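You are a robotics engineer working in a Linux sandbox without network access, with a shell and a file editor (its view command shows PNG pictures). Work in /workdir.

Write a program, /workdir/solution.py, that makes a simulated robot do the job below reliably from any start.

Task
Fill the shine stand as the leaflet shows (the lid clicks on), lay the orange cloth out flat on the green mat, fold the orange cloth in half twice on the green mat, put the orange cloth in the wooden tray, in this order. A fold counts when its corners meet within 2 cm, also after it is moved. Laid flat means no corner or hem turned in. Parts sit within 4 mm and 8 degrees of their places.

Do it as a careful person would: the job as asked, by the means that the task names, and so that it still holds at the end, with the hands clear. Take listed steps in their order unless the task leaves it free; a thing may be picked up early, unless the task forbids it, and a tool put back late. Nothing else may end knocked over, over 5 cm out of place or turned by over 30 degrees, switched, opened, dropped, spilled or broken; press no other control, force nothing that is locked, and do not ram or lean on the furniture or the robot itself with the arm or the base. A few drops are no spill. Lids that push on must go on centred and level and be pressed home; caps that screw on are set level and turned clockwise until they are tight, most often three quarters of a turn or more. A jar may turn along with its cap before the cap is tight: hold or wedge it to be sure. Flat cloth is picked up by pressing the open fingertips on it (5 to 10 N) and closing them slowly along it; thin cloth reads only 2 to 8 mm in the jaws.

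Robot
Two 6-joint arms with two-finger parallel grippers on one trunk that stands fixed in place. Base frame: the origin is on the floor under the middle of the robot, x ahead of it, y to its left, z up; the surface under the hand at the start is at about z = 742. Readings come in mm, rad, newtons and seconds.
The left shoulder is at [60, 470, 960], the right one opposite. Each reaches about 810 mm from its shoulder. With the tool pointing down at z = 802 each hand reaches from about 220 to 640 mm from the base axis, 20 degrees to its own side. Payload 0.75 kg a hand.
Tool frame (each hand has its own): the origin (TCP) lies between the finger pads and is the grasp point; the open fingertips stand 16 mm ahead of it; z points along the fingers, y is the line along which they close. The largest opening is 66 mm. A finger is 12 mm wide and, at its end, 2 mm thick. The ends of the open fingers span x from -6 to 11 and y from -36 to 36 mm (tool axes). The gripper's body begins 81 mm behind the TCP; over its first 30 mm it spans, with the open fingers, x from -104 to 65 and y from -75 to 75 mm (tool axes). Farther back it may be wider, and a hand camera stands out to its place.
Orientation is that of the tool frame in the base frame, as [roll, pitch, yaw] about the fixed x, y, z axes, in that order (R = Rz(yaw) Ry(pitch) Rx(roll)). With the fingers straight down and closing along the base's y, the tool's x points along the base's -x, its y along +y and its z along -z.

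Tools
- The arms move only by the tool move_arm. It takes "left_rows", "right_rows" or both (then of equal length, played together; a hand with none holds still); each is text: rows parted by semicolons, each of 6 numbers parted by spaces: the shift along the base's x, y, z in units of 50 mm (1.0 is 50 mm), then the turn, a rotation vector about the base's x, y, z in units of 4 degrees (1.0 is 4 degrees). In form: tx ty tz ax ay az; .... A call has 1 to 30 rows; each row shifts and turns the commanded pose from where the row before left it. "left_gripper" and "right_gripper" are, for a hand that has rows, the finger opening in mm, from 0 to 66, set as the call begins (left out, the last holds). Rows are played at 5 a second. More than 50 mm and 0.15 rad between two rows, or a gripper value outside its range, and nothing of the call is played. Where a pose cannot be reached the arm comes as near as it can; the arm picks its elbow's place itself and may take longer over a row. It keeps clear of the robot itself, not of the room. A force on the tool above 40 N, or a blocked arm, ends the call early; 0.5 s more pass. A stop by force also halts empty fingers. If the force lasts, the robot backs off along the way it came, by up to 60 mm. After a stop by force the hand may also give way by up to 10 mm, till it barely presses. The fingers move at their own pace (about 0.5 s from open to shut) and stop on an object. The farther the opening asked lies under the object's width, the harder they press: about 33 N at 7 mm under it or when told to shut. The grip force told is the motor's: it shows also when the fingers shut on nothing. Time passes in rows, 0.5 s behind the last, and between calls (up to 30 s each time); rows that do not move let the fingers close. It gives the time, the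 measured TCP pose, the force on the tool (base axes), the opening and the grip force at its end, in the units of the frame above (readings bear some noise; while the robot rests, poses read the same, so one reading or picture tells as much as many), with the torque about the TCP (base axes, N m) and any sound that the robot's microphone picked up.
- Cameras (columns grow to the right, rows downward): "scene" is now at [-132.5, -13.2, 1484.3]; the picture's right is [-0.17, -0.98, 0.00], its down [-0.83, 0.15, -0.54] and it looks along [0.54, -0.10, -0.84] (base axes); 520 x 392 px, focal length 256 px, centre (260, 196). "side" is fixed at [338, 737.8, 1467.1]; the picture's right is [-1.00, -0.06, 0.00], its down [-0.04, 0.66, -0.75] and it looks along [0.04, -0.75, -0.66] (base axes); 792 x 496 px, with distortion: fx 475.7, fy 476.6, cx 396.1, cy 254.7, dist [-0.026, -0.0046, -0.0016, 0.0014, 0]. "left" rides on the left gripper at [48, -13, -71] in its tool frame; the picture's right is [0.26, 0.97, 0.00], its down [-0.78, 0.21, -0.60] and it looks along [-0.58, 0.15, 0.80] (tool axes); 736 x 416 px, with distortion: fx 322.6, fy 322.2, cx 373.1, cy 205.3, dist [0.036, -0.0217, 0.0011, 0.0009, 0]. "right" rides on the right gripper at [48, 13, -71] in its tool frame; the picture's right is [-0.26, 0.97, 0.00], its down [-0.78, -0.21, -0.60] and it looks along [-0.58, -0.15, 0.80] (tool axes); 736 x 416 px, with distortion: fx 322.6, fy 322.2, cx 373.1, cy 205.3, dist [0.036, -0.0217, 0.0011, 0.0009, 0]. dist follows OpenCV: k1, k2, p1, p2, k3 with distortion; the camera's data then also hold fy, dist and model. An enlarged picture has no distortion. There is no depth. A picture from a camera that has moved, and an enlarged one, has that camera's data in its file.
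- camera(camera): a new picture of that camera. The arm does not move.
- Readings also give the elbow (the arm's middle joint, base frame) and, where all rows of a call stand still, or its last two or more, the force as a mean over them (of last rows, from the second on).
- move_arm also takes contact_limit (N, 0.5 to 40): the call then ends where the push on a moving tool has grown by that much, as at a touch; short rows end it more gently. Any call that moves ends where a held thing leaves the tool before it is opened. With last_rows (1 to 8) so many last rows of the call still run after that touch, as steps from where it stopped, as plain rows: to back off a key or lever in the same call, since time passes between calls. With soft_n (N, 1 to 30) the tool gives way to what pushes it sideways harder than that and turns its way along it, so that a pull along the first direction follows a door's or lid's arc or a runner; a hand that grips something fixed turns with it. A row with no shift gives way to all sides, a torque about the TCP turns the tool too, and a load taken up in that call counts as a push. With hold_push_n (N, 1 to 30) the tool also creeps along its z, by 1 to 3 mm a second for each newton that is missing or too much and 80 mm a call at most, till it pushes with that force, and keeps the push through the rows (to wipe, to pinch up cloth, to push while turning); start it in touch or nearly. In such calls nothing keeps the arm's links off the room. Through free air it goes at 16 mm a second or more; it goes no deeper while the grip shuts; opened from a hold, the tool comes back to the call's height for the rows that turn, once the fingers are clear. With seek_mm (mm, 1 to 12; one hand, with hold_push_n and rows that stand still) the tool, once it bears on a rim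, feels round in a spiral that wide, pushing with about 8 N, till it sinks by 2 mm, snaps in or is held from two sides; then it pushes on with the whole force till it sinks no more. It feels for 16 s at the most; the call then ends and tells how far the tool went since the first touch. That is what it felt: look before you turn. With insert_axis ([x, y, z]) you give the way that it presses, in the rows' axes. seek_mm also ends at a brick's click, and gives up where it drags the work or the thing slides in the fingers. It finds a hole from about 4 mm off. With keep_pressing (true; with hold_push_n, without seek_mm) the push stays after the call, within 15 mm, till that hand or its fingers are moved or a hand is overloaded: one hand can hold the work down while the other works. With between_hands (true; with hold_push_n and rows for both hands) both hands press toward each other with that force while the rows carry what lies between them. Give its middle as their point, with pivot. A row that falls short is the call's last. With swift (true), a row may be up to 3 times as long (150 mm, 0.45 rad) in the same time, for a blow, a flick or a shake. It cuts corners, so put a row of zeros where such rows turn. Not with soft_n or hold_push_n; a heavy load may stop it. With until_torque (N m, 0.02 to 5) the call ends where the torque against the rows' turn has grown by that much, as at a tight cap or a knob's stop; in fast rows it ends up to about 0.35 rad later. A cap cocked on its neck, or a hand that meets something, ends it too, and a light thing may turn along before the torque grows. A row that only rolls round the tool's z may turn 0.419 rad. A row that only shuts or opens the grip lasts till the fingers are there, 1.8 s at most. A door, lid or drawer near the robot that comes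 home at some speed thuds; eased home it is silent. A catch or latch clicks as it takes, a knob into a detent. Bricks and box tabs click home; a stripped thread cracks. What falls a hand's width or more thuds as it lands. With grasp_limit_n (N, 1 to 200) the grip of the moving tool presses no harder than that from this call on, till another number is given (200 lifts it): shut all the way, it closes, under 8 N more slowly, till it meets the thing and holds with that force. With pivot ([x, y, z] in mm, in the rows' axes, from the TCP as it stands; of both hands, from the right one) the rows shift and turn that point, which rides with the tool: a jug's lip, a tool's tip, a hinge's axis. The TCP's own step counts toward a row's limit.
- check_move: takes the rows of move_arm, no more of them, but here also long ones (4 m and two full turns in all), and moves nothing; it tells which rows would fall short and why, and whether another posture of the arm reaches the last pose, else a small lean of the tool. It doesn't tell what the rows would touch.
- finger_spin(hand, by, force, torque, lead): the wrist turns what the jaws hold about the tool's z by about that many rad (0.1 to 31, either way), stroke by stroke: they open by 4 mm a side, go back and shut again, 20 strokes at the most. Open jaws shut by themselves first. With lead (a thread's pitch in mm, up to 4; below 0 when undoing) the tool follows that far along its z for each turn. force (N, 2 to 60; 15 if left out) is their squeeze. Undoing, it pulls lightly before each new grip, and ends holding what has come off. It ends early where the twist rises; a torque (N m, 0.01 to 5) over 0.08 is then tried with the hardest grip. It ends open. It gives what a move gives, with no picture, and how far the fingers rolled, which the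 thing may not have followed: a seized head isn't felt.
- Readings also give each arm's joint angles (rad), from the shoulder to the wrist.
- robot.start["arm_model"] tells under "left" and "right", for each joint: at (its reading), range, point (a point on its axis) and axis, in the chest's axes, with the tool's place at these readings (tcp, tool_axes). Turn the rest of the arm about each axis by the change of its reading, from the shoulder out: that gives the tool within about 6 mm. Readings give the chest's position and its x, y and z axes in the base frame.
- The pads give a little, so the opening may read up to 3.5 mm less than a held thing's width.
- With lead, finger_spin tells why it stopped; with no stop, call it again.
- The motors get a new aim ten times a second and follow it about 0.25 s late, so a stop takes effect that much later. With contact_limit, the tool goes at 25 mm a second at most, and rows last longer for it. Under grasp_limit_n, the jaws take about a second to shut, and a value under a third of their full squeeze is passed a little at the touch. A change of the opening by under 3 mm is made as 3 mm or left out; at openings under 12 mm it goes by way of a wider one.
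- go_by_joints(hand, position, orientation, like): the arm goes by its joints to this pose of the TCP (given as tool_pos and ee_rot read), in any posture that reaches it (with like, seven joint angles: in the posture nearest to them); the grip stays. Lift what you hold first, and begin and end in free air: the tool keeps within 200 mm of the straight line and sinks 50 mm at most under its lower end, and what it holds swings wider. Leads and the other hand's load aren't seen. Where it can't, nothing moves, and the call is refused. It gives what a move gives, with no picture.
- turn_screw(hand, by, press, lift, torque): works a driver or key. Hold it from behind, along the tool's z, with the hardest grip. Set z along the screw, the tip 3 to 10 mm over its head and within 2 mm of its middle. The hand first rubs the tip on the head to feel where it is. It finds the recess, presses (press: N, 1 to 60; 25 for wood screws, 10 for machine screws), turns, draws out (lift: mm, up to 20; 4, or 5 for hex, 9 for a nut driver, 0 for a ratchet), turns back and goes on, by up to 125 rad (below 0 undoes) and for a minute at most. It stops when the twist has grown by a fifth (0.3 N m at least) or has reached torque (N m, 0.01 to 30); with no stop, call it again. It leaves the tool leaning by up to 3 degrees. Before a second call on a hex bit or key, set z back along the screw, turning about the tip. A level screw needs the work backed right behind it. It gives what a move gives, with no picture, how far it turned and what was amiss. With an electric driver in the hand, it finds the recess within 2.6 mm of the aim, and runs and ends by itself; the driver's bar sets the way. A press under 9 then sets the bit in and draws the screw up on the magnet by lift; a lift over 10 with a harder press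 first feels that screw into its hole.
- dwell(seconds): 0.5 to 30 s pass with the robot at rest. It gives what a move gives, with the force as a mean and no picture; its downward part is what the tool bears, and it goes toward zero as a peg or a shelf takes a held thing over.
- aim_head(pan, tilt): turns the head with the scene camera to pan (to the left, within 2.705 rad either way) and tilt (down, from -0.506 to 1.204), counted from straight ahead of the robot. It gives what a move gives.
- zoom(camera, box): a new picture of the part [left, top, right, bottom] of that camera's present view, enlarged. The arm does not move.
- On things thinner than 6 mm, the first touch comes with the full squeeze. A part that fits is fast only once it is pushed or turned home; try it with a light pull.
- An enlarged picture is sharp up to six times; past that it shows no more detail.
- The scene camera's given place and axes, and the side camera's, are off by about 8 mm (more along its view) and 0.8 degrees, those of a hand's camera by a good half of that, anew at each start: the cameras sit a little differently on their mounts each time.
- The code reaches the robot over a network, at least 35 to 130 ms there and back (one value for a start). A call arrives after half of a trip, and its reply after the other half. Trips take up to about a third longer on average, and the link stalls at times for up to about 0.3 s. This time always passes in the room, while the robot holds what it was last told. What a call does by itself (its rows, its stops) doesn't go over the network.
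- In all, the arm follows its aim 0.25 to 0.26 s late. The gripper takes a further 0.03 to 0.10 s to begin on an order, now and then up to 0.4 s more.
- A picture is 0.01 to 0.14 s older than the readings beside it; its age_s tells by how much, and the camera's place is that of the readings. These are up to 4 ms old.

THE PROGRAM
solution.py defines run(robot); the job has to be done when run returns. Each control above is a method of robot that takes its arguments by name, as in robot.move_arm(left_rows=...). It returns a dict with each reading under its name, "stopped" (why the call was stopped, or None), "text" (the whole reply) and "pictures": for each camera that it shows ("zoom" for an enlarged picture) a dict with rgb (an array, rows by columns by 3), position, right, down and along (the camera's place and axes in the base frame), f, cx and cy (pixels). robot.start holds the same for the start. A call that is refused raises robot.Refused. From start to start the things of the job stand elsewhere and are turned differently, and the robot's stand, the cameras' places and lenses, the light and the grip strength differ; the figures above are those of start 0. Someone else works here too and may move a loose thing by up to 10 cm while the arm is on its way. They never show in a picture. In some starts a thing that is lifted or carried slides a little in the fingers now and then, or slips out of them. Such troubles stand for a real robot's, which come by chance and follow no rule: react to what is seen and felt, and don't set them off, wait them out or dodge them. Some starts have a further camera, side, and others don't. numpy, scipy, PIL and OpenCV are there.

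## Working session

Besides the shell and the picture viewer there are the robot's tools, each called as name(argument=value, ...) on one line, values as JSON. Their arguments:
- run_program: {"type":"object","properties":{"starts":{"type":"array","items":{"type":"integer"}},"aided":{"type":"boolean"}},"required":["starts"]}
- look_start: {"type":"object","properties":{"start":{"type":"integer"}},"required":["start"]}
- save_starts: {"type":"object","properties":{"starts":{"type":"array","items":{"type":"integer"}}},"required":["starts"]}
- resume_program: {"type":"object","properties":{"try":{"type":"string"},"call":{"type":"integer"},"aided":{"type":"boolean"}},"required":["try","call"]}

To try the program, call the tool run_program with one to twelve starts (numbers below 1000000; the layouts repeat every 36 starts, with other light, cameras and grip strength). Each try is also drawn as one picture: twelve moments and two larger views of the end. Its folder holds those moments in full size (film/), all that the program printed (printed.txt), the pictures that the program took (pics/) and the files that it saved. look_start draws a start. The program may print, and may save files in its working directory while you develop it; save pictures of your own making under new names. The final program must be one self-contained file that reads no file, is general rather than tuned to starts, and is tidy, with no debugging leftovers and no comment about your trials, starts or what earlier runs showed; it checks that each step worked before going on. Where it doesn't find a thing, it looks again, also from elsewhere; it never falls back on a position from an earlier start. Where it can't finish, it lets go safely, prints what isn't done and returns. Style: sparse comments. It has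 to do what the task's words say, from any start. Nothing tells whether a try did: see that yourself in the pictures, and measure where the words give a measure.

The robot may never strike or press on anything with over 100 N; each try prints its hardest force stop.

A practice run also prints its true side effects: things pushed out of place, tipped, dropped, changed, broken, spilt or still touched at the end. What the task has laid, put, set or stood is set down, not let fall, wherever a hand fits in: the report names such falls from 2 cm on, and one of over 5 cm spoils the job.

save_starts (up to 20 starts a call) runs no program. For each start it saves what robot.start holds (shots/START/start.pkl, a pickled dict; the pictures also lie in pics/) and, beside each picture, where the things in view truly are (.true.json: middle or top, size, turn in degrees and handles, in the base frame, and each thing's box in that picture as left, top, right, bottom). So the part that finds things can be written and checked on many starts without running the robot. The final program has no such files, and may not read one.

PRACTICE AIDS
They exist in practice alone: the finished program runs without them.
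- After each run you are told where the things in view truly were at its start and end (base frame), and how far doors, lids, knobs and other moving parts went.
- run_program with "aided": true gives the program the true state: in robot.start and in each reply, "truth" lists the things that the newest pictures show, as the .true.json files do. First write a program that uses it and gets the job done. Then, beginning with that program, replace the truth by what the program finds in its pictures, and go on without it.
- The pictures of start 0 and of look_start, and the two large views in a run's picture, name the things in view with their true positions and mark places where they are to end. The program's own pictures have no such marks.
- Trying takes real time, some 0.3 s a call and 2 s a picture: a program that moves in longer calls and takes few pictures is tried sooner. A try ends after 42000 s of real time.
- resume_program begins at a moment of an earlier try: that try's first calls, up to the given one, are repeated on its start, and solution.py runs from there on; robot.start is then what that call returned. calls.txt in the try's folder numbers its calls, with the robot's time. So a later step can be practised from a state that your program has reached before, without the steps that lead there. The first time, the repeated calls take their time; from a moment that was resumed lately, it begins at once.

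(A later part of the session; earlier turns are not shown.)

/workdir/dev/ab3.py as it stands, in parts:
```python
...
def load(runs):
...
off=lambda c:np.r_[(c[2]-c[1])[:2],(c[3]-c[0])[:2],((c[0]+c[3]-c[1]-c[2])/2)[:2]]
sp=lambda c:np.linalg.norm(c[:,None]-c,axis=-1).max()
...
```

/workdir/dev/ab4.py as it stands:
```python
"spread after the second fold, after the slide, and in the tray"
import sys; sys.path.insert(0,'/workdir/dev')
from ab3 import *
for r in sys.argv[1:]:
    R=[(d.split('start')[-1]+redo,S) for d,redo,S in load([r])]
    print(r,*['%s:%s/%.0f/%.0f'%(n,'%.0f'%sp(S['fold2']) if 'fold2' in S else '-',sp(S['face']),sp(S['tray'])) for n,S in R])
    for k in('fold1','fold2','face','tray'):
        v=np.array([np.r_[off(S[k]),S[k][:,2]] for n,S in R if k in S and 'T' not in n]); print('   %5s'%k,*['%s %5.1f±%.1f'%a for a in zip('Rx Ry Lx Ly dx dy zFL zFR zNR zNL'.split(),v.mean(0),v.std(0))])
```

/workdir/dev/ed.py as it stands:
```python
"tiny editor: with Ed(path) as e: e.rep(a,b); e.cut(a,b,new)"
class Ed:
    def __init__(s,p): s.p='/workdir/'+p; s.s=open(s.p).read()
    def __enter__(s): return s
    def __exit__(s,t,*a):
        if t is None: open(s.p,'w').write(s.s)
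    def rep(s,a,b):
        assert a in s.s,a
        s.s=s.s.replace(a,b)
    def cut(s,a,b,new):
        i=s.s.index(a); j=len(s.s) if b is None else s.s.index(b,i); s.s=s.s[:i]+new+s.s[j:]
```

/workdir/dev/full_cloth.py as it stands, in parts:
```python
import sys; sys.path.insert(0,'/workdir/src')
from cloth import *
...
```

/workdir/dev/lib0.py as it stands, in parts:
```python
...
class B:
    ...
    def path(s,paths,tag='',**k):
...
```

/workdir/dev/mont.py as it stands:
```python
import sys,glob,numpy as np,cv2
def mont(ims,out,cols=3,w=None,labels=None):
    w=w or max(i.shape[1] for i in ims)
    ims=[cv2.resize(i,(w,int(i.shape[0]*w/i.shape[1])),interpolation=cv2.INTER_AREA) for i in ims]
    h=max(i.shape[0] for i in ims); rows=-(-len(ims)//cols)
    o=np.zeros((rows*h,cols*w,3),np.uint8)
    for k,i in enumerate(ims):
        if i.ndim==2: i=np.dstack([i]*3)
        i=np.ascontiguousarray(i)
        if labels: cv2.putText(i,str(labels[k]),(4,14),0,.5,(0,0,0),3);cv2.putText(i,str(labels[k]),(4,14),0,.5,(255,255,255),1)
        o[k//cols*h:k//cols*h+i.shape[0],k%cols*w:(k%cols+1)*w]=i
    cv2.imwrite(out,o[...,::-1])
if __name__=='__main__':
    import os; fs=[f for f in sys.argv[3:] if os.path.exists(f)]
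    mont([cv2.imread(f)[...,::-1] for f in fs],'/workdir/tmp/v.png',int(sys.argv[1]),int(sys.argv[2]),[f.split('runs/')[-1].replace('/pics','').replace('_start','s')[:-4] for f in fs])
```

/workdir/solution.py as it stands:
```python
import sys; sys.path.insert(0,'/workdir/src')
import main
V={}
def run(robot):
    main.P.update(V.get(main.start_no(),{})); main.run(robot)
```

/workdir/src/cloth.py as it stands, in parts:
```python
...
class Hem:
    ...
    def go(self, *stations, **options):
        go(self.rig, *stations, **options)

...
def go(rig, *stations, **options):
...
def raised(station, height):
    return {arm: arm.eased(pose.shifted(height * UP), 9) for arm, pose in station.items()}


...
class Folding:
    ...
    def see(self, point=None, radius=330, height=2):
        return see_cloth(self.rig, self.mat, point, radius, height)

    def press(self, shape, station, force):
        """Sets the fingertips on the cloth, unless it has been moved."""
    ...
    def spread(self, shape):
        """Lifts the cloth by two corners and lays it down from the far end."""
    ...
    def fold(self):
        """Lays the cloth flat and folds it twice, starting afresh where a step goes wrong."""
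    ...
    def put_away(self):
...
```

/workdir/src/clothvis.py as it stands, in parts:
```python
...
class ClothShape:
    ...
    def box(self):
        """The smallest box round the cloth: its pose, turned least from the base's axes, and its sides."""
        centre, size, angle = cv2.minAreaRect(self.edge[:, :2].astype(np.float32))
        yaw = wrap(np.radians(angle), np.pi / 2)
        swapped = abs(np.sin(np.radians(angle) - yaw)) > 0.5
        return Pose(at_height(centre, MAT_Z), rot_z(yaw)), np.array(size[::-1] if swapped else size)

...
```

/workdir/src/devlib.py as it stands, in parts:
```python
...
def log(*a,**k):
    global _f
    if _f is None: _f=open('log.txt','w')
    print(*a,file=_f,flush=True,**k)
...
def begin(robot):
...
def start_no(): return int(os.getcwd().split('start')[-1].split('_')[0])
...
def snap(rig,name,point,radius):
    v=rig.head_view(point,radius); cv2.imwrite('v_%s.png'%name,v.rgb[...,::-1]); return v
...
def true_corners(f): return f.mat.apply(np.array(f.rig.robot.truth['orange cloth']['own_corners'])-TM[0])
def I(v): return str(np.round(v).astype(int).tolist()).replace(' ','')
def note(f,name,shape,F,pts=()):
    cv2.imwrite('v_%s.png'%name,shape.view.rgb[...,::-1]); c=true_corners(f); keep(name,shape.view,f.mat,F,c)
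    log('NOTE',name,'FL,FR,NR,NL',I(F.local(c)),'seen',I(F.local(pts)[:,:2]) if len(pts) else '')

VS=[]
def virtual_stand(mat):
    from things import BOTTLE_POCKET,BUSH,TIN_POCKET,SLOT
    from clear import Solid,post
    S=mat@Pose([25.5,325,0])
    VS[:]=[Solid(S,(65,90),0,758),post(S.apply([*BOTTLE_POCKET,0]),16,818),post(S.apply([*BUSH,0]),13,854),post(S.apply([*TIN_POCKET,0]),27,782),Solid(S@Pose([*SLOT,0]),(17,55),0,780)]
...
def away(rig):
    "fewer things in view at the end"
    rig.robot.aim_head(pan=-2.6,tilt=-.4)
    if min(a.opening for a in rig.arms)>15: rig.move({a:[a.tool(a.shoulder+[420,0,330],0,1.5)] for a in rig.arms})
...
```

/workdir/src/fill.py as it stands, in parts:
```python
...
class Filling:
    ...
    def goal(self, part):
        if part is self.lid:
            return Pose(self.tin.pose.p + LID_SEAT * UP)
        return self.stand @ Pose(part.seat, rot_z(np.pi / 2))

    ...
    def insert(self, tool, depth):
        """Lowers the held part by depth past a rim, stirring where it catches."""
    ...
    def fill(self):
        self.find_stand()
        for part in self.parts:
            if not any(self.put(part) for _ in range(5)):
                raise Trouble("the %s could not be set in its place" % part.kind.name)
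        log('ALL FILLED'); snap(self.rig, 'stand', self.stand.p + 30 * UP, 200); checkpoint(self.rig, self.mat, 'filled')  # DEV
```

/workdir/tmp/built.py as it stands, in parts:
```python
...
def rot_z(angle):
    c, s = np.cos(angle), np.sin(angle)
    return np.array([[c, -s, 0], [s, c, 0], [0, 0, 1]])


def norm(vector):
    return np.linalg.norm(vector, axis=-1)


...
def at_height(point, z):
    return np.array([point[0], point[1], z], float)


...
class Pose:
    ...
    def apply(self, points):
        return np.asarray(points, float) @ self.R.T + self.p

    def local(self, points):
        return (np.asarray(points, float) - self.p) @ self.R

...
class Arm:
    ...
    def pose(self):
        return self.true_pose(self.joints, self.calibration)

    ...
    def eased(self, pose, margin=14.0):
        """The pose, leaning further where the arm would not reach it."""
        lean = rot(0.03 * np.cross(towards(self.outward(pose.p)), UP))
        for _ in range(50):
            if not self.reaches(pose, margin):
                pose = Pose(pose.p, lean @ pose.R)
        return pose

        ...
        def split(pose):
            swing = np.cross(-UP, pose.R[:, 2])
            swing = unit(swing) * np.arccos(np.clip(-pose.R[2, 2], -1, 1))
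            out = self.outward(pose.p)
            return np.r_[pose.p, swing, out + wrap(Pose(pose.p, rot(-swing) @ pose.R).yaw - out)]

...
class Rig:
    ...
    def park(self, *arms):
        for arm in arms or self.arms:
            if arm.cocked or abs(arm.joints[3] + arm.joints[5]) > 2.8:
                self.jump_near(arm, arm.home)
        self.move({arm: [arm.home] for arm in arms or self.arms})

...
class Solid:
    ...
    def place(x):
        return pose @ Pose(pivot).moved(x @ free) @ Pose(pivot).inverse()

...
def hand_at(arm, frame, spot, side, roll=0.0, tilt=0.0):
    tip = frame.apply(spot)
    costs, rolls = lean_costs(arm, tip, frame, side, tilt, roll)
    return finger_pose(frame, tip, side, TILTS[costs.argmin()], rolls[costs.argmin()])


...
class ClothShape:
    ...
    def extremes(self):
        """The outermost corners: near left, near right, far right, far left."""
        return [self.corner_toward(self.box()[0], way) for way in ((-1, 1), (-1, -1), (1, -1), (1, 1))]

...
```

```bash
cd /workdir; python3 dev/ab4.py 095 094 088 | tail -14; grep -B3 -A3 "span 62" runs/095_start48/log.txt runs/095_start44/log.txt | cut -c1-170 | head -30; grep -B2 -A1 "stand 9\|gap [12] " runs/095_*/log.txt | cut -c1-150; cat src/fill.py
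```

```text
   fold1 Rx   7.8±1.9 Ry  -1.7±3.6 Lx   5.8±1.6 Ly   5.6±2.2 dx -294.2±1.0 dy   0.1±3.5 zFL   1.0±0.0 zFR   1.0±0.0 zNR   1.4±0.6 zNL   3.0±0.0
   fold2 Rx   4.9±2.4 Ry  -7.0±2.2 Lx  -5.2±4.4 Ly   8.2±3.9 dx  -0.1±4.0 dy   3.2±1.7 zFL  11.8±1.9 zFR   1.0±0.0 zNR   1.2±0.4 zNL   9.0±2.0
    face Rx   5.8±1.9 Ry  -6.0±2.5 Lx  -6.8±4.4 Ly   7.8±4.3 dx   2.2±4.7 dy   3.6±1.9 zFL   9.6±3.1 zFR   1.0±0.0 zNR   1.3±0.5 zNL   6.8±1.7
    tray Rx  -1.2±1.2 Ry  -5.2±2.0 Lx  -2.2±3.8 Ly  12.1±2.8 dx   2.4±3.1 dy   1.8±3.3 zFL  11.5±2.0 zFR   4.0±0.0 zNR   4.4±0.5 zNL   8.4±1.6
094 225:16/16/12 254:18/13/14 267:23/22/12 268:18/16/16 288:19/18/13 330:22/20/16 361:14/14/14 363:22/23/33 368TT:37/37/32 371:16/15/14 401:15/14/14 407:16/15/15
   fold1 Rx   8.2±1.6 Ry   1.7±3.6 Lx   5.5±1.8 Ly   6.3±1.3 dx -294.8±0.8 dy  -3.7±6.0 zFL   1.0±0.0 zFR   1.0±0.0 zNR   2.0±0.7 zNL   3.0±0.0
   fold2 Rx   6.0±3.4 Ry  -3.4±3.4 Lx  -5.6±2.9 Ly  10.7±3.9 dx  -1.3±3.4 dy   3.3±2.2 zFL  14.1±4.8 zFR   1.0±0.0 zNR   1.4±0.5 zNL  10.6±2.8
    face Rx   6.6±2.9 Ry  -2.9±3.1 Lx  -6.7±2.7 Ly  11.0±4.6 dx  -0.3±3.5 dy   3.0±1.9 zFL  11.6±4.3 zFR   1.0±0.0 zNR   1.5±0.5 zNL   8.6±2.6
    tray Rx  -2.1±3.6 Ry  -3.9±1.3 Lx  -2.6±4.0 Ly  14.8±5.3 dx  -0.6±3.7 dy   1.4±2.4 zFL  10.7±2.5 zFR   4.0±0.0 zNR   4.6±0.5 zNL   9.5±1.0
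088 216TT:17/17/17 217:16/14/12 218:17/15/20 219:19/19/16 220:20/15/13 222:20/13/12 223:17/17/11 224TT:21/19/13 226:13/11/13 227:15/15/13
   fold1 Rx   9.4±1.1 Ry   2.8±1.5 Lx   7.1±0.9 Ly   4.5±1.6 dx -294.8±0.7 dy  -5.4±2.3 zFL   1.0±0.0 zFR   1.0±0.0 zNR   2.1±0.8 zNL   3.1±0.3
   fold2 Rx   8.1±1.4 Ry  -2.8±2.3 Lx  -8.8±3.9 Ly   7.9±2.5 dx  -0.1±2.2 dy   2.9±3.1 zFL  13.6±3.7 zFR   1.0±0.0 zNR   1.4±0.5 zNL  10.4±2.1
    face Rx   8.6±1.3 Ry  -2.5±1.7 Lx  -9.9±3.0 Ly   7.1±2.8 dx   0.5±2.4 dy   3.3±3.4 zFL   9.4±3.0 zFR   1.0±0.0 zNR   1.6±0.5 zNL   7.1±1.9
    tray Rx  -1.2±1.4 Ry  -3.1±1.3 Lx  -4.6±2.9 Ly  11.4±1.9 dx   3.1±3.1 dy   2.6±3.1 zFL  10.6±1.3 zFR   4.0±0.0 zNR   4.9±0.3 zNL   8.5±0.9
runs/095_start48/log.txt-  placed 0.84 [ 0.5  0.6 -0.5] [ 0.  -0.3 -0. ] TRUE -0.2 0.4 0.0 t0
runs/095_start48/log.txt-    brush 0.99    bottle 1.0    dauber 0.68
runs/095_start48/log.txt-plan brush [-13.   4.  -7. -12.  28.]
runs/095_start48/log.txt:TEXT sing 88 left q4 1.46 span 622 [('travel', 154), ('take', 172)]
runs/095_start48/log.txt-  near 0.93 [ 0.7 -0.4  0.2] TRUE -0.7 -0.0 -0.2 t0
runs/095_start48/log.txt-  shut 95 l -0.1 1.6 -1.3 F-5 5 2 o34.0
runs/095_start48/log.txt-  in hand 0.95 [ 0.2 -0.2  0.1] [ 0.   0.  -0.1] TRUE -0.2 -0.5 -0.1 t1
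runs/095_start43/log.txt-TEXT close 224 gap 21 body 164 stand 18
runs/095_start43/log.txt-TR l0 [[50,172,1],[-242,185,1],[-253,182,2],[42,165,3]] tip [-4,2,10] lag [1,1,1] F [-4,6,2] [26.0, 0.0]
runs/095_start43/log.txt:TEXT close 226 gap 2 body 158 stand 19
runs/095_start43/log.txt-TR l1 [[50,172,1],[-242,185,1],[-253,182,2],[42,165,3]] tip [-6,19,11] lag [3,3,1] F [6,-8,-3] [26.0, 0.0]
--
runs/095_start43/log.txt-TEXT sing 252 right q4 0.17 span 340 [('fold_again', 413), ('attempt', 170)]
runs/095_start43/log.txt-NOTE apex FL,FR,NR,NL [[-244,-14,128],[-10,-6,1],[-2,-4,1],[-236,-8,124]] seen 
runs/095_start43/log.txt:TEXT close 255 gap 999 body 10 stand 9
runs/095_start43/log.txt-TR drift [-25,-6] [[-2,168],[10,165]]
--
runs/095_start43/log.txt-still 931 0
runs/095_start43/log.txt-TR r0 [[84,144,11],[82,138,1],[84,146,2],[71,138,8]] tip [1,0,13] lag [1,-1,1] F [-4,-4,6] [0.0, 25.5]
runs/095_start43/log.txt:TEXT close 299 gap 1 body 155 stand 76
runs/095_start43/log.txt-TR r1 [[84,144,11],[82,138,1],[84,146,2],[71,138,8]] tip [1,25,12] lag [1,-2,0] F [-8,-6,8] [0.0, 25.3]
from devlib import *
from calib import *
from things import *
from clear import *

# ---------------------------------------------------------------- filling the stand

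POCKET_FLOOR, HOLDER_TOP, LID_SEAT = 8.0, 28.0, 21.0
PAD = np.array([2.5, 0.0, 10.0])
ROBOT_BASE = Solid(Pose([-120, 0, 0]), (300, 700), 0, 870)
DOUBT = []  # DEV


class Part:
    """A loose part: where the fingertips take it, and its seat and the rim round that on the stand."""

    def __init__(self, kind, width, tip_z, spot, seat_z, rim_z, foot=TABLE_Z):
        self.kind, self.width, self.tip_z, self.foot = kind, width, tip_z, foot
        self.seat, self.depth = at_height(spot, seat_z), rim_z - seat_z
        self.rise = kind.height - tip_z + 14
        self.pose = self.doubted = None
        half = kind.half + kind.radius
        self.points = (block(np.r_[-half, 0], np.r_[half, kind.height], 10) if kind.period
                       else lathe((kind.radius, 0), (kind.radius, kind.height))[::3])

    @property
    def solid(self):
        return Solid(self.pose, self.kind.half, self.kind.radius, self.pose.p[2] + self.kind.height)

    def grip(self, yaw, tilt, shift):
        """The tool's pose in the part's frame."""
        axes = rot_z(yaw) @ rot_y(-tilt) @ TOOL_DOWN
        height = self.tip_z + 6 * np.cos(tilt) + 6 * abs(np.sin(tilt))
        return Pose(height * UP + shift * towards(yaw) - axes @ PAD, axes)


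class Filling:
    def __init__(self, rig, mat):
        self.rig, self.mat, self.arm = rig, mat, rig.left
        self.tin = Part(TIN, 52, 13, TIN_POCKET, POCKET_FLOOR, STAND_TOP)
        self.lid = Part(LID, 54, 2, TIN_POCKET, POCKET_FLOOR + LID_SEAT, POCKET_FLOOR + TIN.height)
        self.brush = Part(BRUSH, 34, 15, SLOT, POCKET_FLOOR, STAND_TOP)
        self.bottle = Part(BOTTLE, 31, 28, BOTTLE_POCKET, POCKET_FLOOR, STAND_TOP)
        self.dauber = Part(DAUBER, 24, 82, BUSH, POCKET_FLOOR, BUSH_TOP, foot=TABLE_Z + 4)
        self.parts = [self.tin, self.lid, self.brush, self.bottle, self.dauber]
        self.middle = mat.apply([-40, 340, 0])
        self.stand, self.fixed = None, [ROBOT_BASE]

    def solids(self, but=None):
        return self.fixed + [part.solid for part in self.parts if part is not but and part.pose]

    def close_views(self, point):
        views = [look_from_hand(self.rig, self.arm, point, turn) for turn in (-0.9, 0.4)]
        self.rig.park(self.arm)
        return views

    def head_view(self, point, radius):
        view = self.rig.head_view(point, radius)
        hide_arm(view, self.arm)
        return view

    def outlooks(self):
        """Views of the stand's surroundings, each with the half sides of what to search in it."""
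        yield self.head_view(self.middle + 20 * UP, 330), (260, 280)
        yield self.head_view(self.middle + 20 * UP, 450), (330, 400)
        for shift in ((-90, -70, 0), (-90, 80, 0), (70, 80, 0), (70, -70, 0)):
            view = look_from_hand(self.rig, self.arm, self.middle + shift, distance=260)
            self.rig.park(self.arm)
            yield view, (330, 400)

    def locate(self, part, view, half):
        """Finds a loose part on the table or on top of the stand."""
        pose, support = part.kind.search(view, self.middle, half, part.foot)
        if pose:
            top = view.project(pose.p + part.kind.height * UP)
            raised = view.on_level(top, TABLE_Z + STAND_TOP + part.kind.height)
            if box_distance(self.stand.local(raised), STAND.half, 0) < 0:
                pose, support = part.kind.search(view, raised, (90, 90), TABLE_Z + STAND_TOP)
        log('   ', part.kind.name, round(support, 2), end='')  # DEV
        if support > part.kind.enough:
            part.pose = pose
        return support > part.kind.enough

    def survey(self, first):
        """Looks for the parts from first on."""
        for view, half in self.outlooks():
            found = [self.locate(part, view, half) for part in self.parts[self.parts.index(first):]]
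            log()  # DEV
            if found[0]:
                return view
            keep('lost', view)  # DEV
        raise Trouble("the %s was not found" % first.kind.name)

    def find_stand(self):
        for view, half in self.outlooks():
            self.stand, support = STAND.search(view, self.middle, half)
            if support > STAND.enough:
                break
        else:
            raise Trouble("the shine stand was not found")
        plate = find_plate(view, self.middle, (300, 400))
        self.survey(self.dauber)
        pose, support = STAND.refine(self.close_views(self.stand.p + STAND_TOP * UP), self.stand)
        log('stand', round(support, 2), self.mat.local(self.stand.p), self.mat.local(pose.p), round((pose.yaw - self.mat.yaw) * 57, 2))  # DEV
        if support > STAND.enough:
            self.stand = pose
        self.fixed += [Solid(self.stand, STAND.half, 0, TABLE_Z + STAND_TOP),
                       post(self.stand.apply(at_height(BUSH, 0)), 12, TABLE_Z + BUSH_TOP),
                       Solid(Pose(self.dauber.pose.p, self.mat.R), (20, 20), 0, TABLE_Z + HOLDER_TOP + 2)]
        if plate:
            self.fixed += [Solid(*plate, 1, TABLE_Z + 9), Solid(plate[0], plate[1] - 15, 0, TABLE_Z + 28)]

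    def goal(self, part):
        if part is self.lid:
            return Pose(self.tin.pose.p + LID_SEAT * UP)
        return self.stand @ Pose(part.seat, rot_z(np.pi / 2))

    def plan(self, part):
        """The grip and the part's pose in its seat that leave the hand most room."""
        arm, goal, solids = self.arm, self.goal(part), self.solids(part)
        turns = np.radians(np.arange(0, 360, 180 if part.kind.period else 15))
        wide, narrow = hand_points(min(66, part.width + 14)), hand_points(min(66, part.width + 8))

        def merit(tool, points, others):
            if not (arm.can_take(tool) and arm.can_take(tool.shifted(45 * UP))):
                return -np.inf
            q = arm.joints_for(tool)
            strain = 0.5 * q[5] ** 2 + 2 * q[3] ** 2 + 25 * max(0, q[1] - 0.85)
            return min(clearance(tool, others, points), 12) - strain

        best = (-np.inf,)
        for shift in (0, 12, -12) if part.kind.period else (0,):
            for tilt in np.radians([0, 8, -8, 16, -16, 22, -22, 28, -28, 34, -34, 40, -40, 48, 56]):
                grips = [part.grip(turn, tilt, shift) for turn in turns]
                taking = np.array([merit(part.pose @ grip, wide, solids) for grip in grips])
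                setting = np.array([merit(goal @ grip, narrow, solids[:1] + solids[2:]) for grip in grips])
                score = (min(taking.max(), setting.max()) + 0.2 * (taking.max() + setting.max())
                         - 8 * abs(tilt) - 0.05 * abs(shift))
                if score > best[0]:
                    best = score, grips[taking.argmax()], turns[setting.argmax()] - turns[taking.argmax()]
                    chosen = np.round([score, taking.max(), setting.max(), shift, tilt * 57.3])  # DEV
        if best[0] == -np.inf:
            raise Trouble("the %s is out of reach" % part.kind.name)
        log('plan', part.kind.name, chosen)  # DEV
        return best[1], goal @ Pose(np.zeros(3), rot_z(best[2]))

    def travel(self, goal, points, solids, **options):
        """Goes to goal at the lowest height at which points, in the tool's frame, pass over everything."""
        arm = self.arm
        for lift in range(0, 160, 8):
            ends = [Pose(at_height(pose.p, max(arm.aim.p[2], goal.p[2]) + lift), pose.R) for pose in (arm.aim, goal)]
            if min(clearance(pose, solids, points) for pose in arm.line(*ends, 24)) > 9:
                break
        return self.rig.move({arm: ends + [goal]}, step=30, rest=3, **options)

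    def withdraw(self, rise):
        arm = self.arm
        top = at_height(arm.aim.p, max(arm.aim.p[2] + rise + 10, TABLE_Z + 160))
        way = [arm.aim.shifted(rise * UP), arm.easy_tool(top, arm.aim.yaw), arm.home]
        if not self.rig.move({arm: way}, free=False):
            self.rig.move({arm: [arm.easy_tool(top, arm.aim.yaw), arm.home]})

    def holds(self, part):
        return abs(self.arm.opening - part.width) < 5

    def take(self, part):
        """Grips the part; returns the grip and the part's pose in its seat, or None."""
        rig, arm = self.rig, self.arm
        overview = self.survey(part)
        grip, goal = self.plan(part)
        expected, opening = part.pose, min(66, part.width + 14)
        if not self.travel((expected @ grip).shifted(part.rise * UP), hand_points(66), self.solids(), grip=66):
            return None
        view = hand_view(rig, arm)
        turn = 0.03 if part.kind.period else 0
        pose, support = fit_pose([view], part.kind.pieces, expected, [1, 1, 1, 0, 0, turn])
        log('  near', round(support, 2), pose.p - expected.p, ptruth(rig, self.mat, part.kind, pose))  # DEV
        keep(part.kind.name + ' near', view, pose)  # DEV
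        if support < 0.45 or norm(expected.twist_to(pose) * [1, 1, 1, 0, 0, 60]) > 5:
            # It has been moved, or it lies askew: that shows if it is found in the same place again.
            again = part.doubted is not None and norm(part.doubted - expected.p) < 3
            part.doubted = expected.p
            if not again:
                return None
            pose, support = fit_pose([view, overview], part.kind.pieces, expected, [5, 5, 5, 0.15, 0.15, 3 * turn],
                                     (12, 8, 5, 3, 1.5))
            log('  askew', round(support, 2), expected.twist_to(pose) * S6, ptruth(rig, self.mat, part.kind, pose))  # DEV
        if support > 0.45:
            part.pose = pose
        tool = part.pose @ grip
        rig.move({arm: [tool.shifted((part.rise - 8) * UP)]}, grip=opening)
        rig.settle({arm: tool.shifted((part.rise - 9) * UP)}, 1.5, 2)
        if rig.move({arm: [tool]}, step=8, rest=1) and arm.pose.p[2] < tool.p[2] + 4:
            rig.move({arm: [tool]}, grip=0, grasp_limit_n=25, free=False)
            st(rig, '  shut', arm)  # DEV
            if self.holds(part):
                grip = part.pose.inverse() @ arm.pose
                return grip.shifted(-grip.R[:, 1] * (grip.p @ grip.R[:, 1])), goal
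            rig.move({arm: [tool]}, grip=opening, free=False)
        return None

    def in_hand(self, part, grip):
        """Where the tool is on the held part, as the hand and the head see it."""
        arm = self.arm
        middle = arm.pose.apply(grip.local(part.kind.height / 2 * UP))
        views = [hand_view(self.rig, arm), self.head_view(middle, 140)]
        local = [view.placed(arm.pose.inverse() @ view.pose) for view in views]
        # The dauber's wooden shaft hangs before wood and brass.
        pieces = [(grip.local(points), ANY_EDGE if part is self.dauber and tint is YELLOW else tint)
                  for points, tint in part.kind.pieces]
        spread = [3, 0.5, 2, 0 if part is self.brush else 0.005, 0.06, 0.005]
        slip, support = max((fit_pose(local, pieces, Pose(np.zeros(3)), spread, reaches, PAD)
                             for reaches in ((3, 1.5, 0.8), (6, 3, 1.5, 0.8), (14, 9, 6, 3, 1.5, 0.8))),
                            key=lambda fit: fit[1])
        log('  in hand', round(support, 2), slip.apply(PAD) - PAD, np.degrees(rotvec(slip.R)), ptruth(self.rig, self.mat, part.kind, arm.pose @ slip @ grip.inverse()))  # DEV
        keep(part.kind.name + ' held', views, arm.pose, grip, slip)  # DEV
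        return grip @ slip.inverse() if support > 0.3 else grip

    def insert(self, tool, depth):
        """Lowers the held part by depth past a rim, stirring where it catches."""
        rig, arm = self.rig, self.arm
        tool = tool.shifted(-0.8 * towards(arm.outward(tool.p)))
        rig.move({arm: [tool.shifted((depth + 4) * UP)]}, step=5, rest=1)
        rig.settle({arm: tool.shifted((depth + 3) * UP)}, 1.0, 2)
        height, radii = depth, [3.5, 2.5, 2.5, 1.5]
        ways = np.r_[circle(np.zeros(3), 1, 12)[0], np.zeros((1, 3))]
        for _ in range(8):
            level = tool.shifted((height - 4.5 if height > max(depth - 7, 3) else -1.5) * UP)
            rig.move({arm: [level]}, step=2.5, rest=1, free=False)
            height = arm.pose.p[2] - tool.p[2]
            st(rig, '  down %.1f' % height, arm)  # DEV
            if height < 2.5 or not radii or arm.opening < 5:
                break
            if arm.pose.p[2] > level.p[2] + 2:
                radius = radii.pop()
                rig.play({arm: [arm.straining(tool.shifted(height * UP + radius * way), 2.5 * way - 4.5 * UP)
                                for way in ways]}, free=False)
                height = arm.pose.p[2] - tool.p[2]
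                st(rig, '  stir', arm)  # DEV
        return height < 2.5 and arm.opening > 5

    def carry(self, part, grip, goal, depth):
        """Brings the held part into a seat of that depth; returns the last grip and whether it sank home."""
        rig, arm = self.rig, self.arm
        rig.move({arm: [arm.aim.shifted((36 if part is self.dauber else 12) * UP)]}, step=8, free=False)
        for _ in range(4):
            points = np.r_[hand_points(part.width), grip.local(part.points)]
            if self.holds(part):
                self.travel((goal @ grip).shifted((depth + 12) * UP), points, self.solids(part))
            if not self.holds(part):
                break
            grip = self.in_hand(part, grip)
            if self.insert(goal @ grip, depth):
                return grip, True
            peek(rig, goal.p + 25 * UP, 90)  # DEV
        return grip, False

    def press_lid(self, snaps):
        """Presses on the lid with the shut fingertips until it clicks."""
        rig, arm = self.rig, self.arm
        top = self.lid.pose.p + LID.height * UP
        tool = arm.easy_tool(top, arm.outward(top))
        tool = tool.shifted(-tool.R @ FINGERTIP)
        rig.move({arm: [tool.shifted(12 * UP)]}, grip=0, rest=3)
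        rig.move({arm: [tool.shifted(1.5 * UP)]}, step=3, free=False)
        for force in (8, 16, 23, 29, 34, 38):
            if not rig.move({arm: [arm.aim]}, rows=3, rest=1, push=-force * UP) or rig.snaps > snaps:
                break
        st(rig, '  pressed %d' % force, arm)  # DEV
        rig.move({arm: [tool.shifted(3 * UP), tool.shifted(25 * UP)]}, rows=3, free=False)
        rig.move({arm: [arm.aim]}, grip=66, rest=2, free=False)

    def sits(self, part, goal, views):
        """Whether the pictures show the part in its seat."""
        if part is self.dauber:
            pose, support = fit_pose(views, DAUBER.pieces[:1], goal, [0, 0, 1.5, 0.05, 0.05, 0], (9, 5, 3, 1.5))
        else:
            turns = [0, 0.02, 0.02] if part is self.brush else [0.02, 0.02, 0]
            pose, support = fit_pose(views, part.kind.pieces, goal, [1.5, 1.5, 1.5] + turns)
        middle = part.kind.height / 2 * UP
        log('  placed', round(support, 2), pose.apply(middle) - goal.apply(middle), goal.twist_to(pose)[3:] * 57, ptruth(self.rig, self.mat, part.kind, goal))  # DEV
        keep(part.kind.name + ' placed', views, pose)  # DEV
        part.pose = Pose(at_height(pose.apply(middle), goal.p[2]), goal.R)
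        return (support > 0.3 and norm(pose.apply(middle) - goal.apply(middle)) < 5
                and norm(goal.twist_to(pose)[3:]) < 0.12)

    def checked(self, part, goal, view):
        """Whether the part is in its seat; in doubt it is looked at from two more sides."""
        overview = self.head_view(goal.p + 30 * UP, 140)
        if self.sits(part, goal, [view, overview]):
            if DOUBT: log('  DOUBT', self.sits(part, goal, self.close_views(goal.p + part.kind.height * UP) + [overview]))  # DEV
            return True
        return self.sits(part, goal, self.close_views(goal.p + part.kind.height * UP) + [overview])

    def put(self, part):
        rig, arm = self.rig, self.arm
        taken = self.take(part)
        if not taken:
            self.withdraw(part.rise)
            return False
        (grip, goal), snaps = taken, rig.snaps
        grip, home = self.carry(part, grip, goal, part.depth)
        if self.holds(part) and not home:
            self.carry(part, grip, part.pose, TABLE_Z + HOLDER_TOP - part.foot if part is self.dauber else 3)
        if self.holds(part):
            rig.move({arm: [arm.pose]}, rows=2, push=-2 * UP)
            rig.move({arm: [arm.aim]}, grip=min(66, part.width + 10), free=False)
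        rig.move({arm: [arm.aim.shifted(part.rise * UP)]}, step=12, rest=3, free=False)
        if home and part is self.lid:
            part.pose = goal
            self.press_lid(snaps)
            home = rig.snaps > snaps
        view = hand_view(rig, arm)
        self.withdraw(20)
        return home and self.checked(part, goal, view)

    def fill(self):
        self.find_stand()
        for part in self.parts:
            if not any(self.put(part) for _ in range(5)):
                raise Trouble("the %s could not be set in its place" % part.kind.name)
        log('ALL FILLED'); snap(self.rig, 'stand', self.stand.p + 30 * UP, 200); checkpoint(self.rig, self.mat, 'filled')  # DEV
```

```bash
cd /workdir/dev; cat > ab6.py <<'E'
from ab3 import *
np.set_printoptions(precision=1,suppress=True,linewidth=170)
D=[(d,S) for d,r,S in load(sys.argv[1:]) if sp(S['tray'])<27]
K=['fold1','up','t3','held','apex','low','set','fold2','face','r2','tow','tray']
X={k:np.array([off(S[k]) for d,S in D]) for k in K}
for k in K: print('%6s'%k,X[k].mean(0)[:4],X[k].std(0)[:4], X[k].mean(0)[4:] if k in K[6:] else '',X[k].std(0)[4:] if k in K[6:] else '')
e=np.array([sp(S['tray']) for d,S in D]); print(len(e),e.mean(),e.std(),np.sort(e)[-8:])
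A=np.c_[X['fold1'][:,:4],np.ones(len(e))]
for i,n in enumerate('Rx Ry Lx Ly dx dy'.split()):
    w=np.linalg.lstsq(A,X['tray'][:,i],rcond=None)[0]; print(n,np.round(w,2).tolist(),'res %.1f'%(A@w-X['tray'][:,i]).std())
print('end',np.round(np.linalg.lstsq(A,e,rcond=None)[0],2).tolist())
import collections
print(collections.Counter(tuple(sorted(np.unravel_index(np.linalg.norm(S['tray'][:,None]-S['tray'],axis=-1).argmax(),(4,4)))) for d,S in D))
E
python3 ab6.py 080 088 094 095
```

```text
 fold1 [ 8.  -0.4  5.7  4.5] [1.9 5.1 2.1 2.9]  
    up [ 8.  -0.6  4.8  5.8] [1.9 5.  2.4 3.2]  
    t3 [ 7.9 -1.   1.5 11.7] [2.1 5.2 2.3 2.7]  
  held [ 7.  -2.1  3.7  7.4] [2.1 5.1 2.4 2.5]  
  apex [ 7.2 -0.9  6.   4.9] [2.  5.1 2.5 3.7]  
   low [ 6.7 -2.5 -6.1  0.9] [2.5 4.6 2.8 3.8]  
   set [ 6.4 -4.4 -7.8  1.2] [2.6 4.8 2.9 3.6] [ 0.7 16.1] [2.7 3.1]
 fold2 [ 5.8 -5.8 -6.6  7.4] [2.6 4.8 4.  4.2] [-0.3  2.2] [3.4 2.9]
  face [ 6.6 -5.1 -7.9  7. ] [2.1 4.7 3.6 4.5] [0.8 2.3] [3.8 3.1]
    r2 [ 6.7 -5.1 -8.1  6.7] [2.1 4.9 3.7 4.5] [0.6 2.3] [3.8 2.9]
   tow [-0.6 -5.2 -3.2 10.8] [1.  4.  2.7 3.5] [0.7 1.3] [2.9 4. ]
  tray [-1.2 -5.1 -3.4 11.3] [1.4 3.8 3.2 3.4] [1.2 0.5] [3.4 4. ]
42 14.598847471610847 2.728567586128329 [16.2 16.2 16.4 17.5 18.3 19.8 21.8 24.7]
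Rx [-0.13, -0.02, 0.37, -0.01, -2.18] res 1.3
Ry [-0.2, 0.65, 0.18, 0.11, -4.77] res 1.5
Lx [0.26, -0.22, -0.34, 0.25, -4.78] res 2.8
Ly [0.34, 0.23, -0.43, 0.59, 8.42] res 2.6
dx [0.8, -0.32, 0.03, 0.43, -7.45] res 3.0
dy [0.27, -0.02, 0.49, 0.89, -8.45] res 3.1
end [-0.45, -0.21, 0.1, -0.13, 18.17]
Counter({(np.int64(0), np.int64(3)): 20, (np.int64(0), np.int64(1)): 13, (np.int64(2), np.int64(3)): 6, (np.int64(1), np.int64(3)): 2, (np.int64(0), np.int64(2)): 1})
```

```bash
cd /workdir/dev; cat > ab7.py <<'E'
from ab3 import *
for d,r,S in load(sys.argv[1:]):
    f=lambda k:'%2.0f/%2.0f'%(sp(S[k][:,:2]),sp(S[k]))
    if min(sp(S['fold2']),sp(S['face']))>16.5: print(d[-12:],f('fold2'),f('face'),f('tray'),(S['fold2']-S['fold2'][1]).tolist(),(S['face']-S['face'][1]).tolist())
E
python3 ab7.py 080 088 094 095; cd ..; python3 dev/mont.py 4 470 runs/094_start267/v_{set,out,fold2,face}.png runs/094_start330/v_{set,out,fold2,face}.png
```

```text
/080_start84 25/26 25/26 24/25 [[5, -16, 8], [0, 0, 0], [0, -25, 0], [-2, -22, 14]] [[8, -17, 6], [0, 0, 0], [2, -25, 0], [1, -23, 12]]
/080_start87 13/20 14/19 13/16 [[11, -6, 16], [0, 0, 0], [4, -9, 0], [3, -1, 11]] [[13, -5, 13], [0, 0, 0], [6, -8, 0], [4, 0, 9]]
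/080_start88 10/20 11/17 14/16 [[4, -9, 17], [0, 0, 0], [3, -9, 0], [1, -5, 12]] [[7, -9, 13], [0, 0, 0], [4, -9, 0], [3, -5, 9]]
088_start216 15/17 15/17 14/17 [[10, -1, 11], [0, 0, 0], [8, 0, 1], [-5, -2, 12]] [[11, -2, 10], [0, 0, 0], [9, 0, 0], [-4, -4, 11]]
088_start219 18/19 18/19 16/16 [[8, 2, 14], [0, 0, 0], [9, -1, 1], [-1, 14, 8]] [[8, 3, 12], [0, 0, 0], [9, 0, 1], [-2, 14, 7]]
088_start223 12/17 13/17 10/11 [[11, -5, 12], [0, 0, 0], [10, -4, 0], [6, 2, 9]] [[12, -4, 11], [0, 0, 0], [11, -3, 0], [6, 3, 8]]
088_start224 17/21 17/19 12/13 [[2, 9, 18], [0, 0, 0], [5, 3, 1], [-11, 9, 13]] [[1, 9, 14], [0, 0, 0], [4, 4, 1], [-13, 6, 10]]
094_start267 11/23 11/22 11/12 [[5, 0, 22], [0, 0, 0], [6, 1, 1], [-5, 4, 17]] [[8, 0, 20], [0, 0, 0], [7, 2, 1], [-2, 4, 15]]
094_start288 11/19 12/18 13/13 [[8, -8, 15], [0, 0, 0], [7, -8, 0], [2, 1, 10]] [[10, -7, 13], [0, 0, 0], [8, -7, 0], [4, 2, 8]]
094_start330 20/22 19/20 16/16 [[0, -4, 14], [0, 0, 0], [9, 0, 0], [-9, 8, 9]] [[1, -4, 13], [0, 0, 0], [9, 1, 1], [-9, 7, 8]]
094_start363 20/22 23/23 32/33 [[3, -4, 3], [0, 0, 0], [-2, -4, 0], [2, 16, 8]] [[5, -7, 2], [0, 0, 0], [-1, -4, 0], [5, 16, 5]]
094_start368 36/37 36/37 31/32 [[-5, -7, 10], [0, 0, 0], [6, 1, 0], [-29, -8, 8]] [[-2, -8, 8], [0, 0, 0], [6, 2, 0], [-27, -13, 7]]
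095_start152 14/20 14/18 12/12 [[13, -2, 15], [0, 0, 0], [7, -3, 1], [-1, 1, 12]] [[13, 0, 12], [0, 0, 0], [7, -2, 1], [-1, 1, 9]]
095_start300 16/17 17/18 17/18 [[2, -4, 12], [0, 0, 0], [1, -10, 0], [1, 6, 7]] [[3, -6, 11], [0, 0, 0], [3, -10, 0], [0, 7, 6]]
095_start372 21/24 22/22 11/13 [[-5, -9, 10], [0, 0, 0], [3, -9, 0], [-12, 5, 12]] [[22, 2, 0], [0, 0, 0], [4, -8, 0], [9, 5, 4]]
```

View /workdir/tmp/v.png

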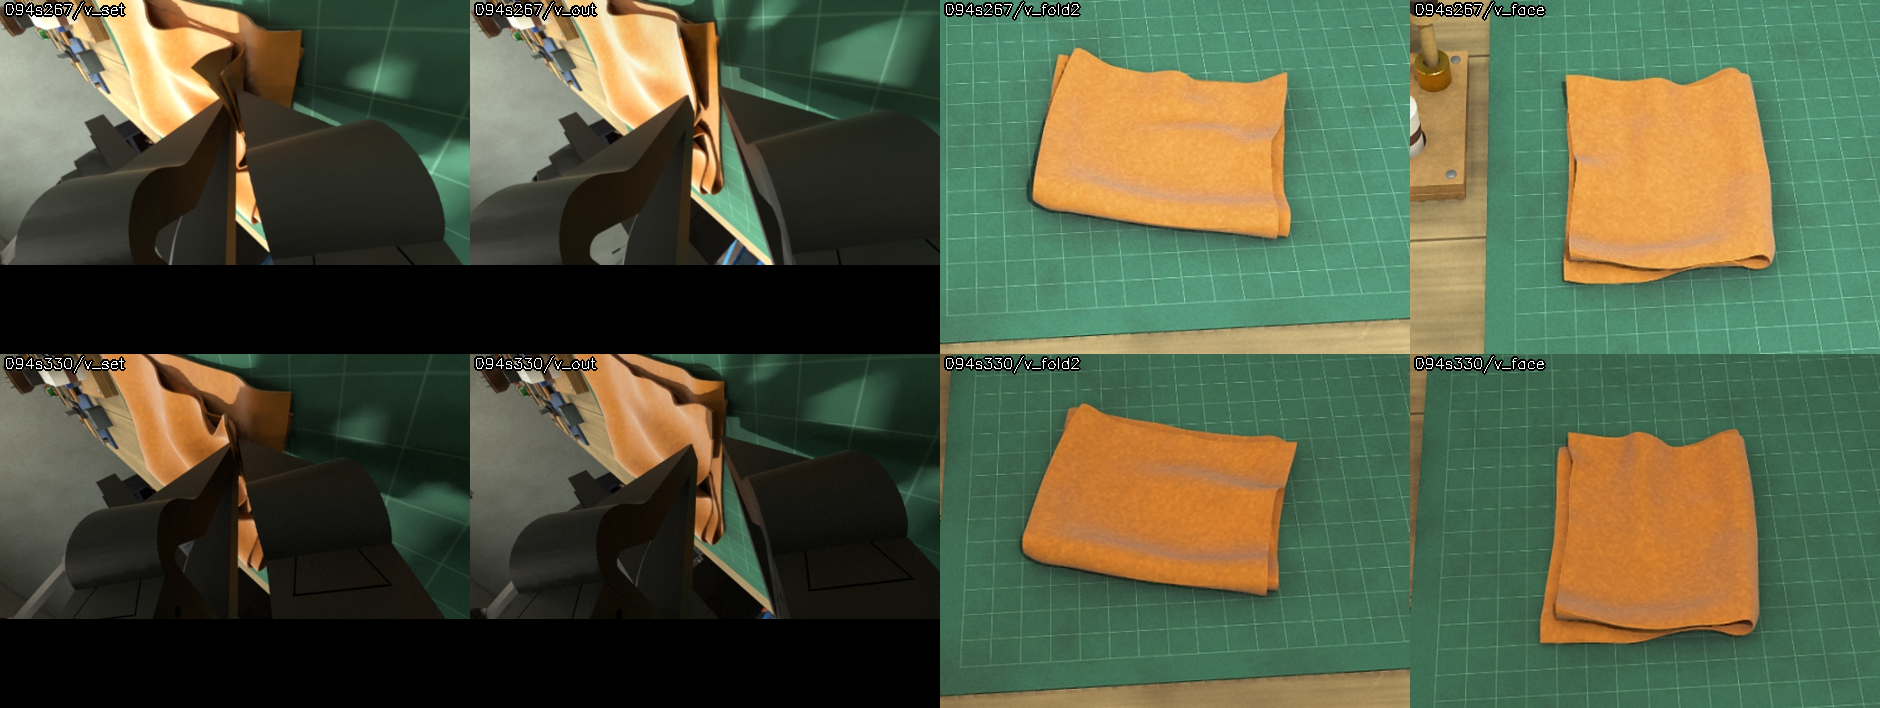

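```bash
cd /workdir; cat dev/full_cloth.py; PYTHONPATH=dev python3 - <<'E'
from ed import Ed
with Ed('src/fill.py') as e:
    e.rep('''            ends = [Pose(at_height(pose.p, max(arm.aim.p[2], goal.p[2]) + lift), pose.R) for pose in (arm.aim, goal)]
''','''            height = max(arm.aim.p[2], goal.p[2]) + lift
            ends = [arm.eased(Pose(at_height(pose.p, height), pose.R), 10) for pose in (arm.aim, goal)]
''')
E
cat > dev/pat.py <<'E'
import sys; sys.path.insert(0,'/workdir/src')
from cloth import *
V=[(12,0,0,8),(30,34,0,8),(24,0,0,12),(18,30,1,8)]
def pat(f,shape,d,opening,across,force):
    rig,right=f.rig,f.right; c=shape.extremes()[2]; box=shape.box()[0]
    fr=Pose(c.p,box.R@rot_z(np.pi*.75))
    st_={right:hand_at(right,fr@Pose([d,0,0],rot_z(-np.pi/2*across)),[0,0,5],-1)}
    go(rig,raised(st_,110),grip=opening); go(rig,raised(st_,26)); f.press(None,st_,force)
    snap(rig,'pat',c.p,150); log('PAT down',I(f.place.local(true_corners(f))),I(f.place.local(right.pose.apply(FINGERTIP))))
    go(rig,raised(st_,20),raised(st_,110),step=15); rig.park()
    s=f.see(shape.centre,170,6); note(f,'patted',s,f.place); log('RESULT pat',spread(true_corners(f),2)); return s
def run(robot):
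    rig,mat=begin(robot); virtual_stand(mat); rig.obstacles=VS; f=Folding(rig,mat)
    try:
        f.fold(); v=V[[0,2,3,4,6,9,10,11,17,1,14,15].index(start_no())%4]; log('VAR',v)
        pat(f,f.see(None,280,6),*v); f.put_away()
    except Trouble as t: log('TROUBLE',t)
    away(rig)
E
cp dev/pat.py solution.py
```

```text
import sys; sys.path.insert(0,'/workdir/src')
from cloth import *
V={}
def run(robot):
    P.update(V.get(start_no(),{}))
    try:
        rig,mat=begin(robot); virtual_stand(mat); rig.obstacles=VS; f=Folding(rig,mat); f.fold(); f.put_away(); log('DONE')
    except Trouble as e: log('TROUBLE',e); let_go(rig)
    away(rig)
```

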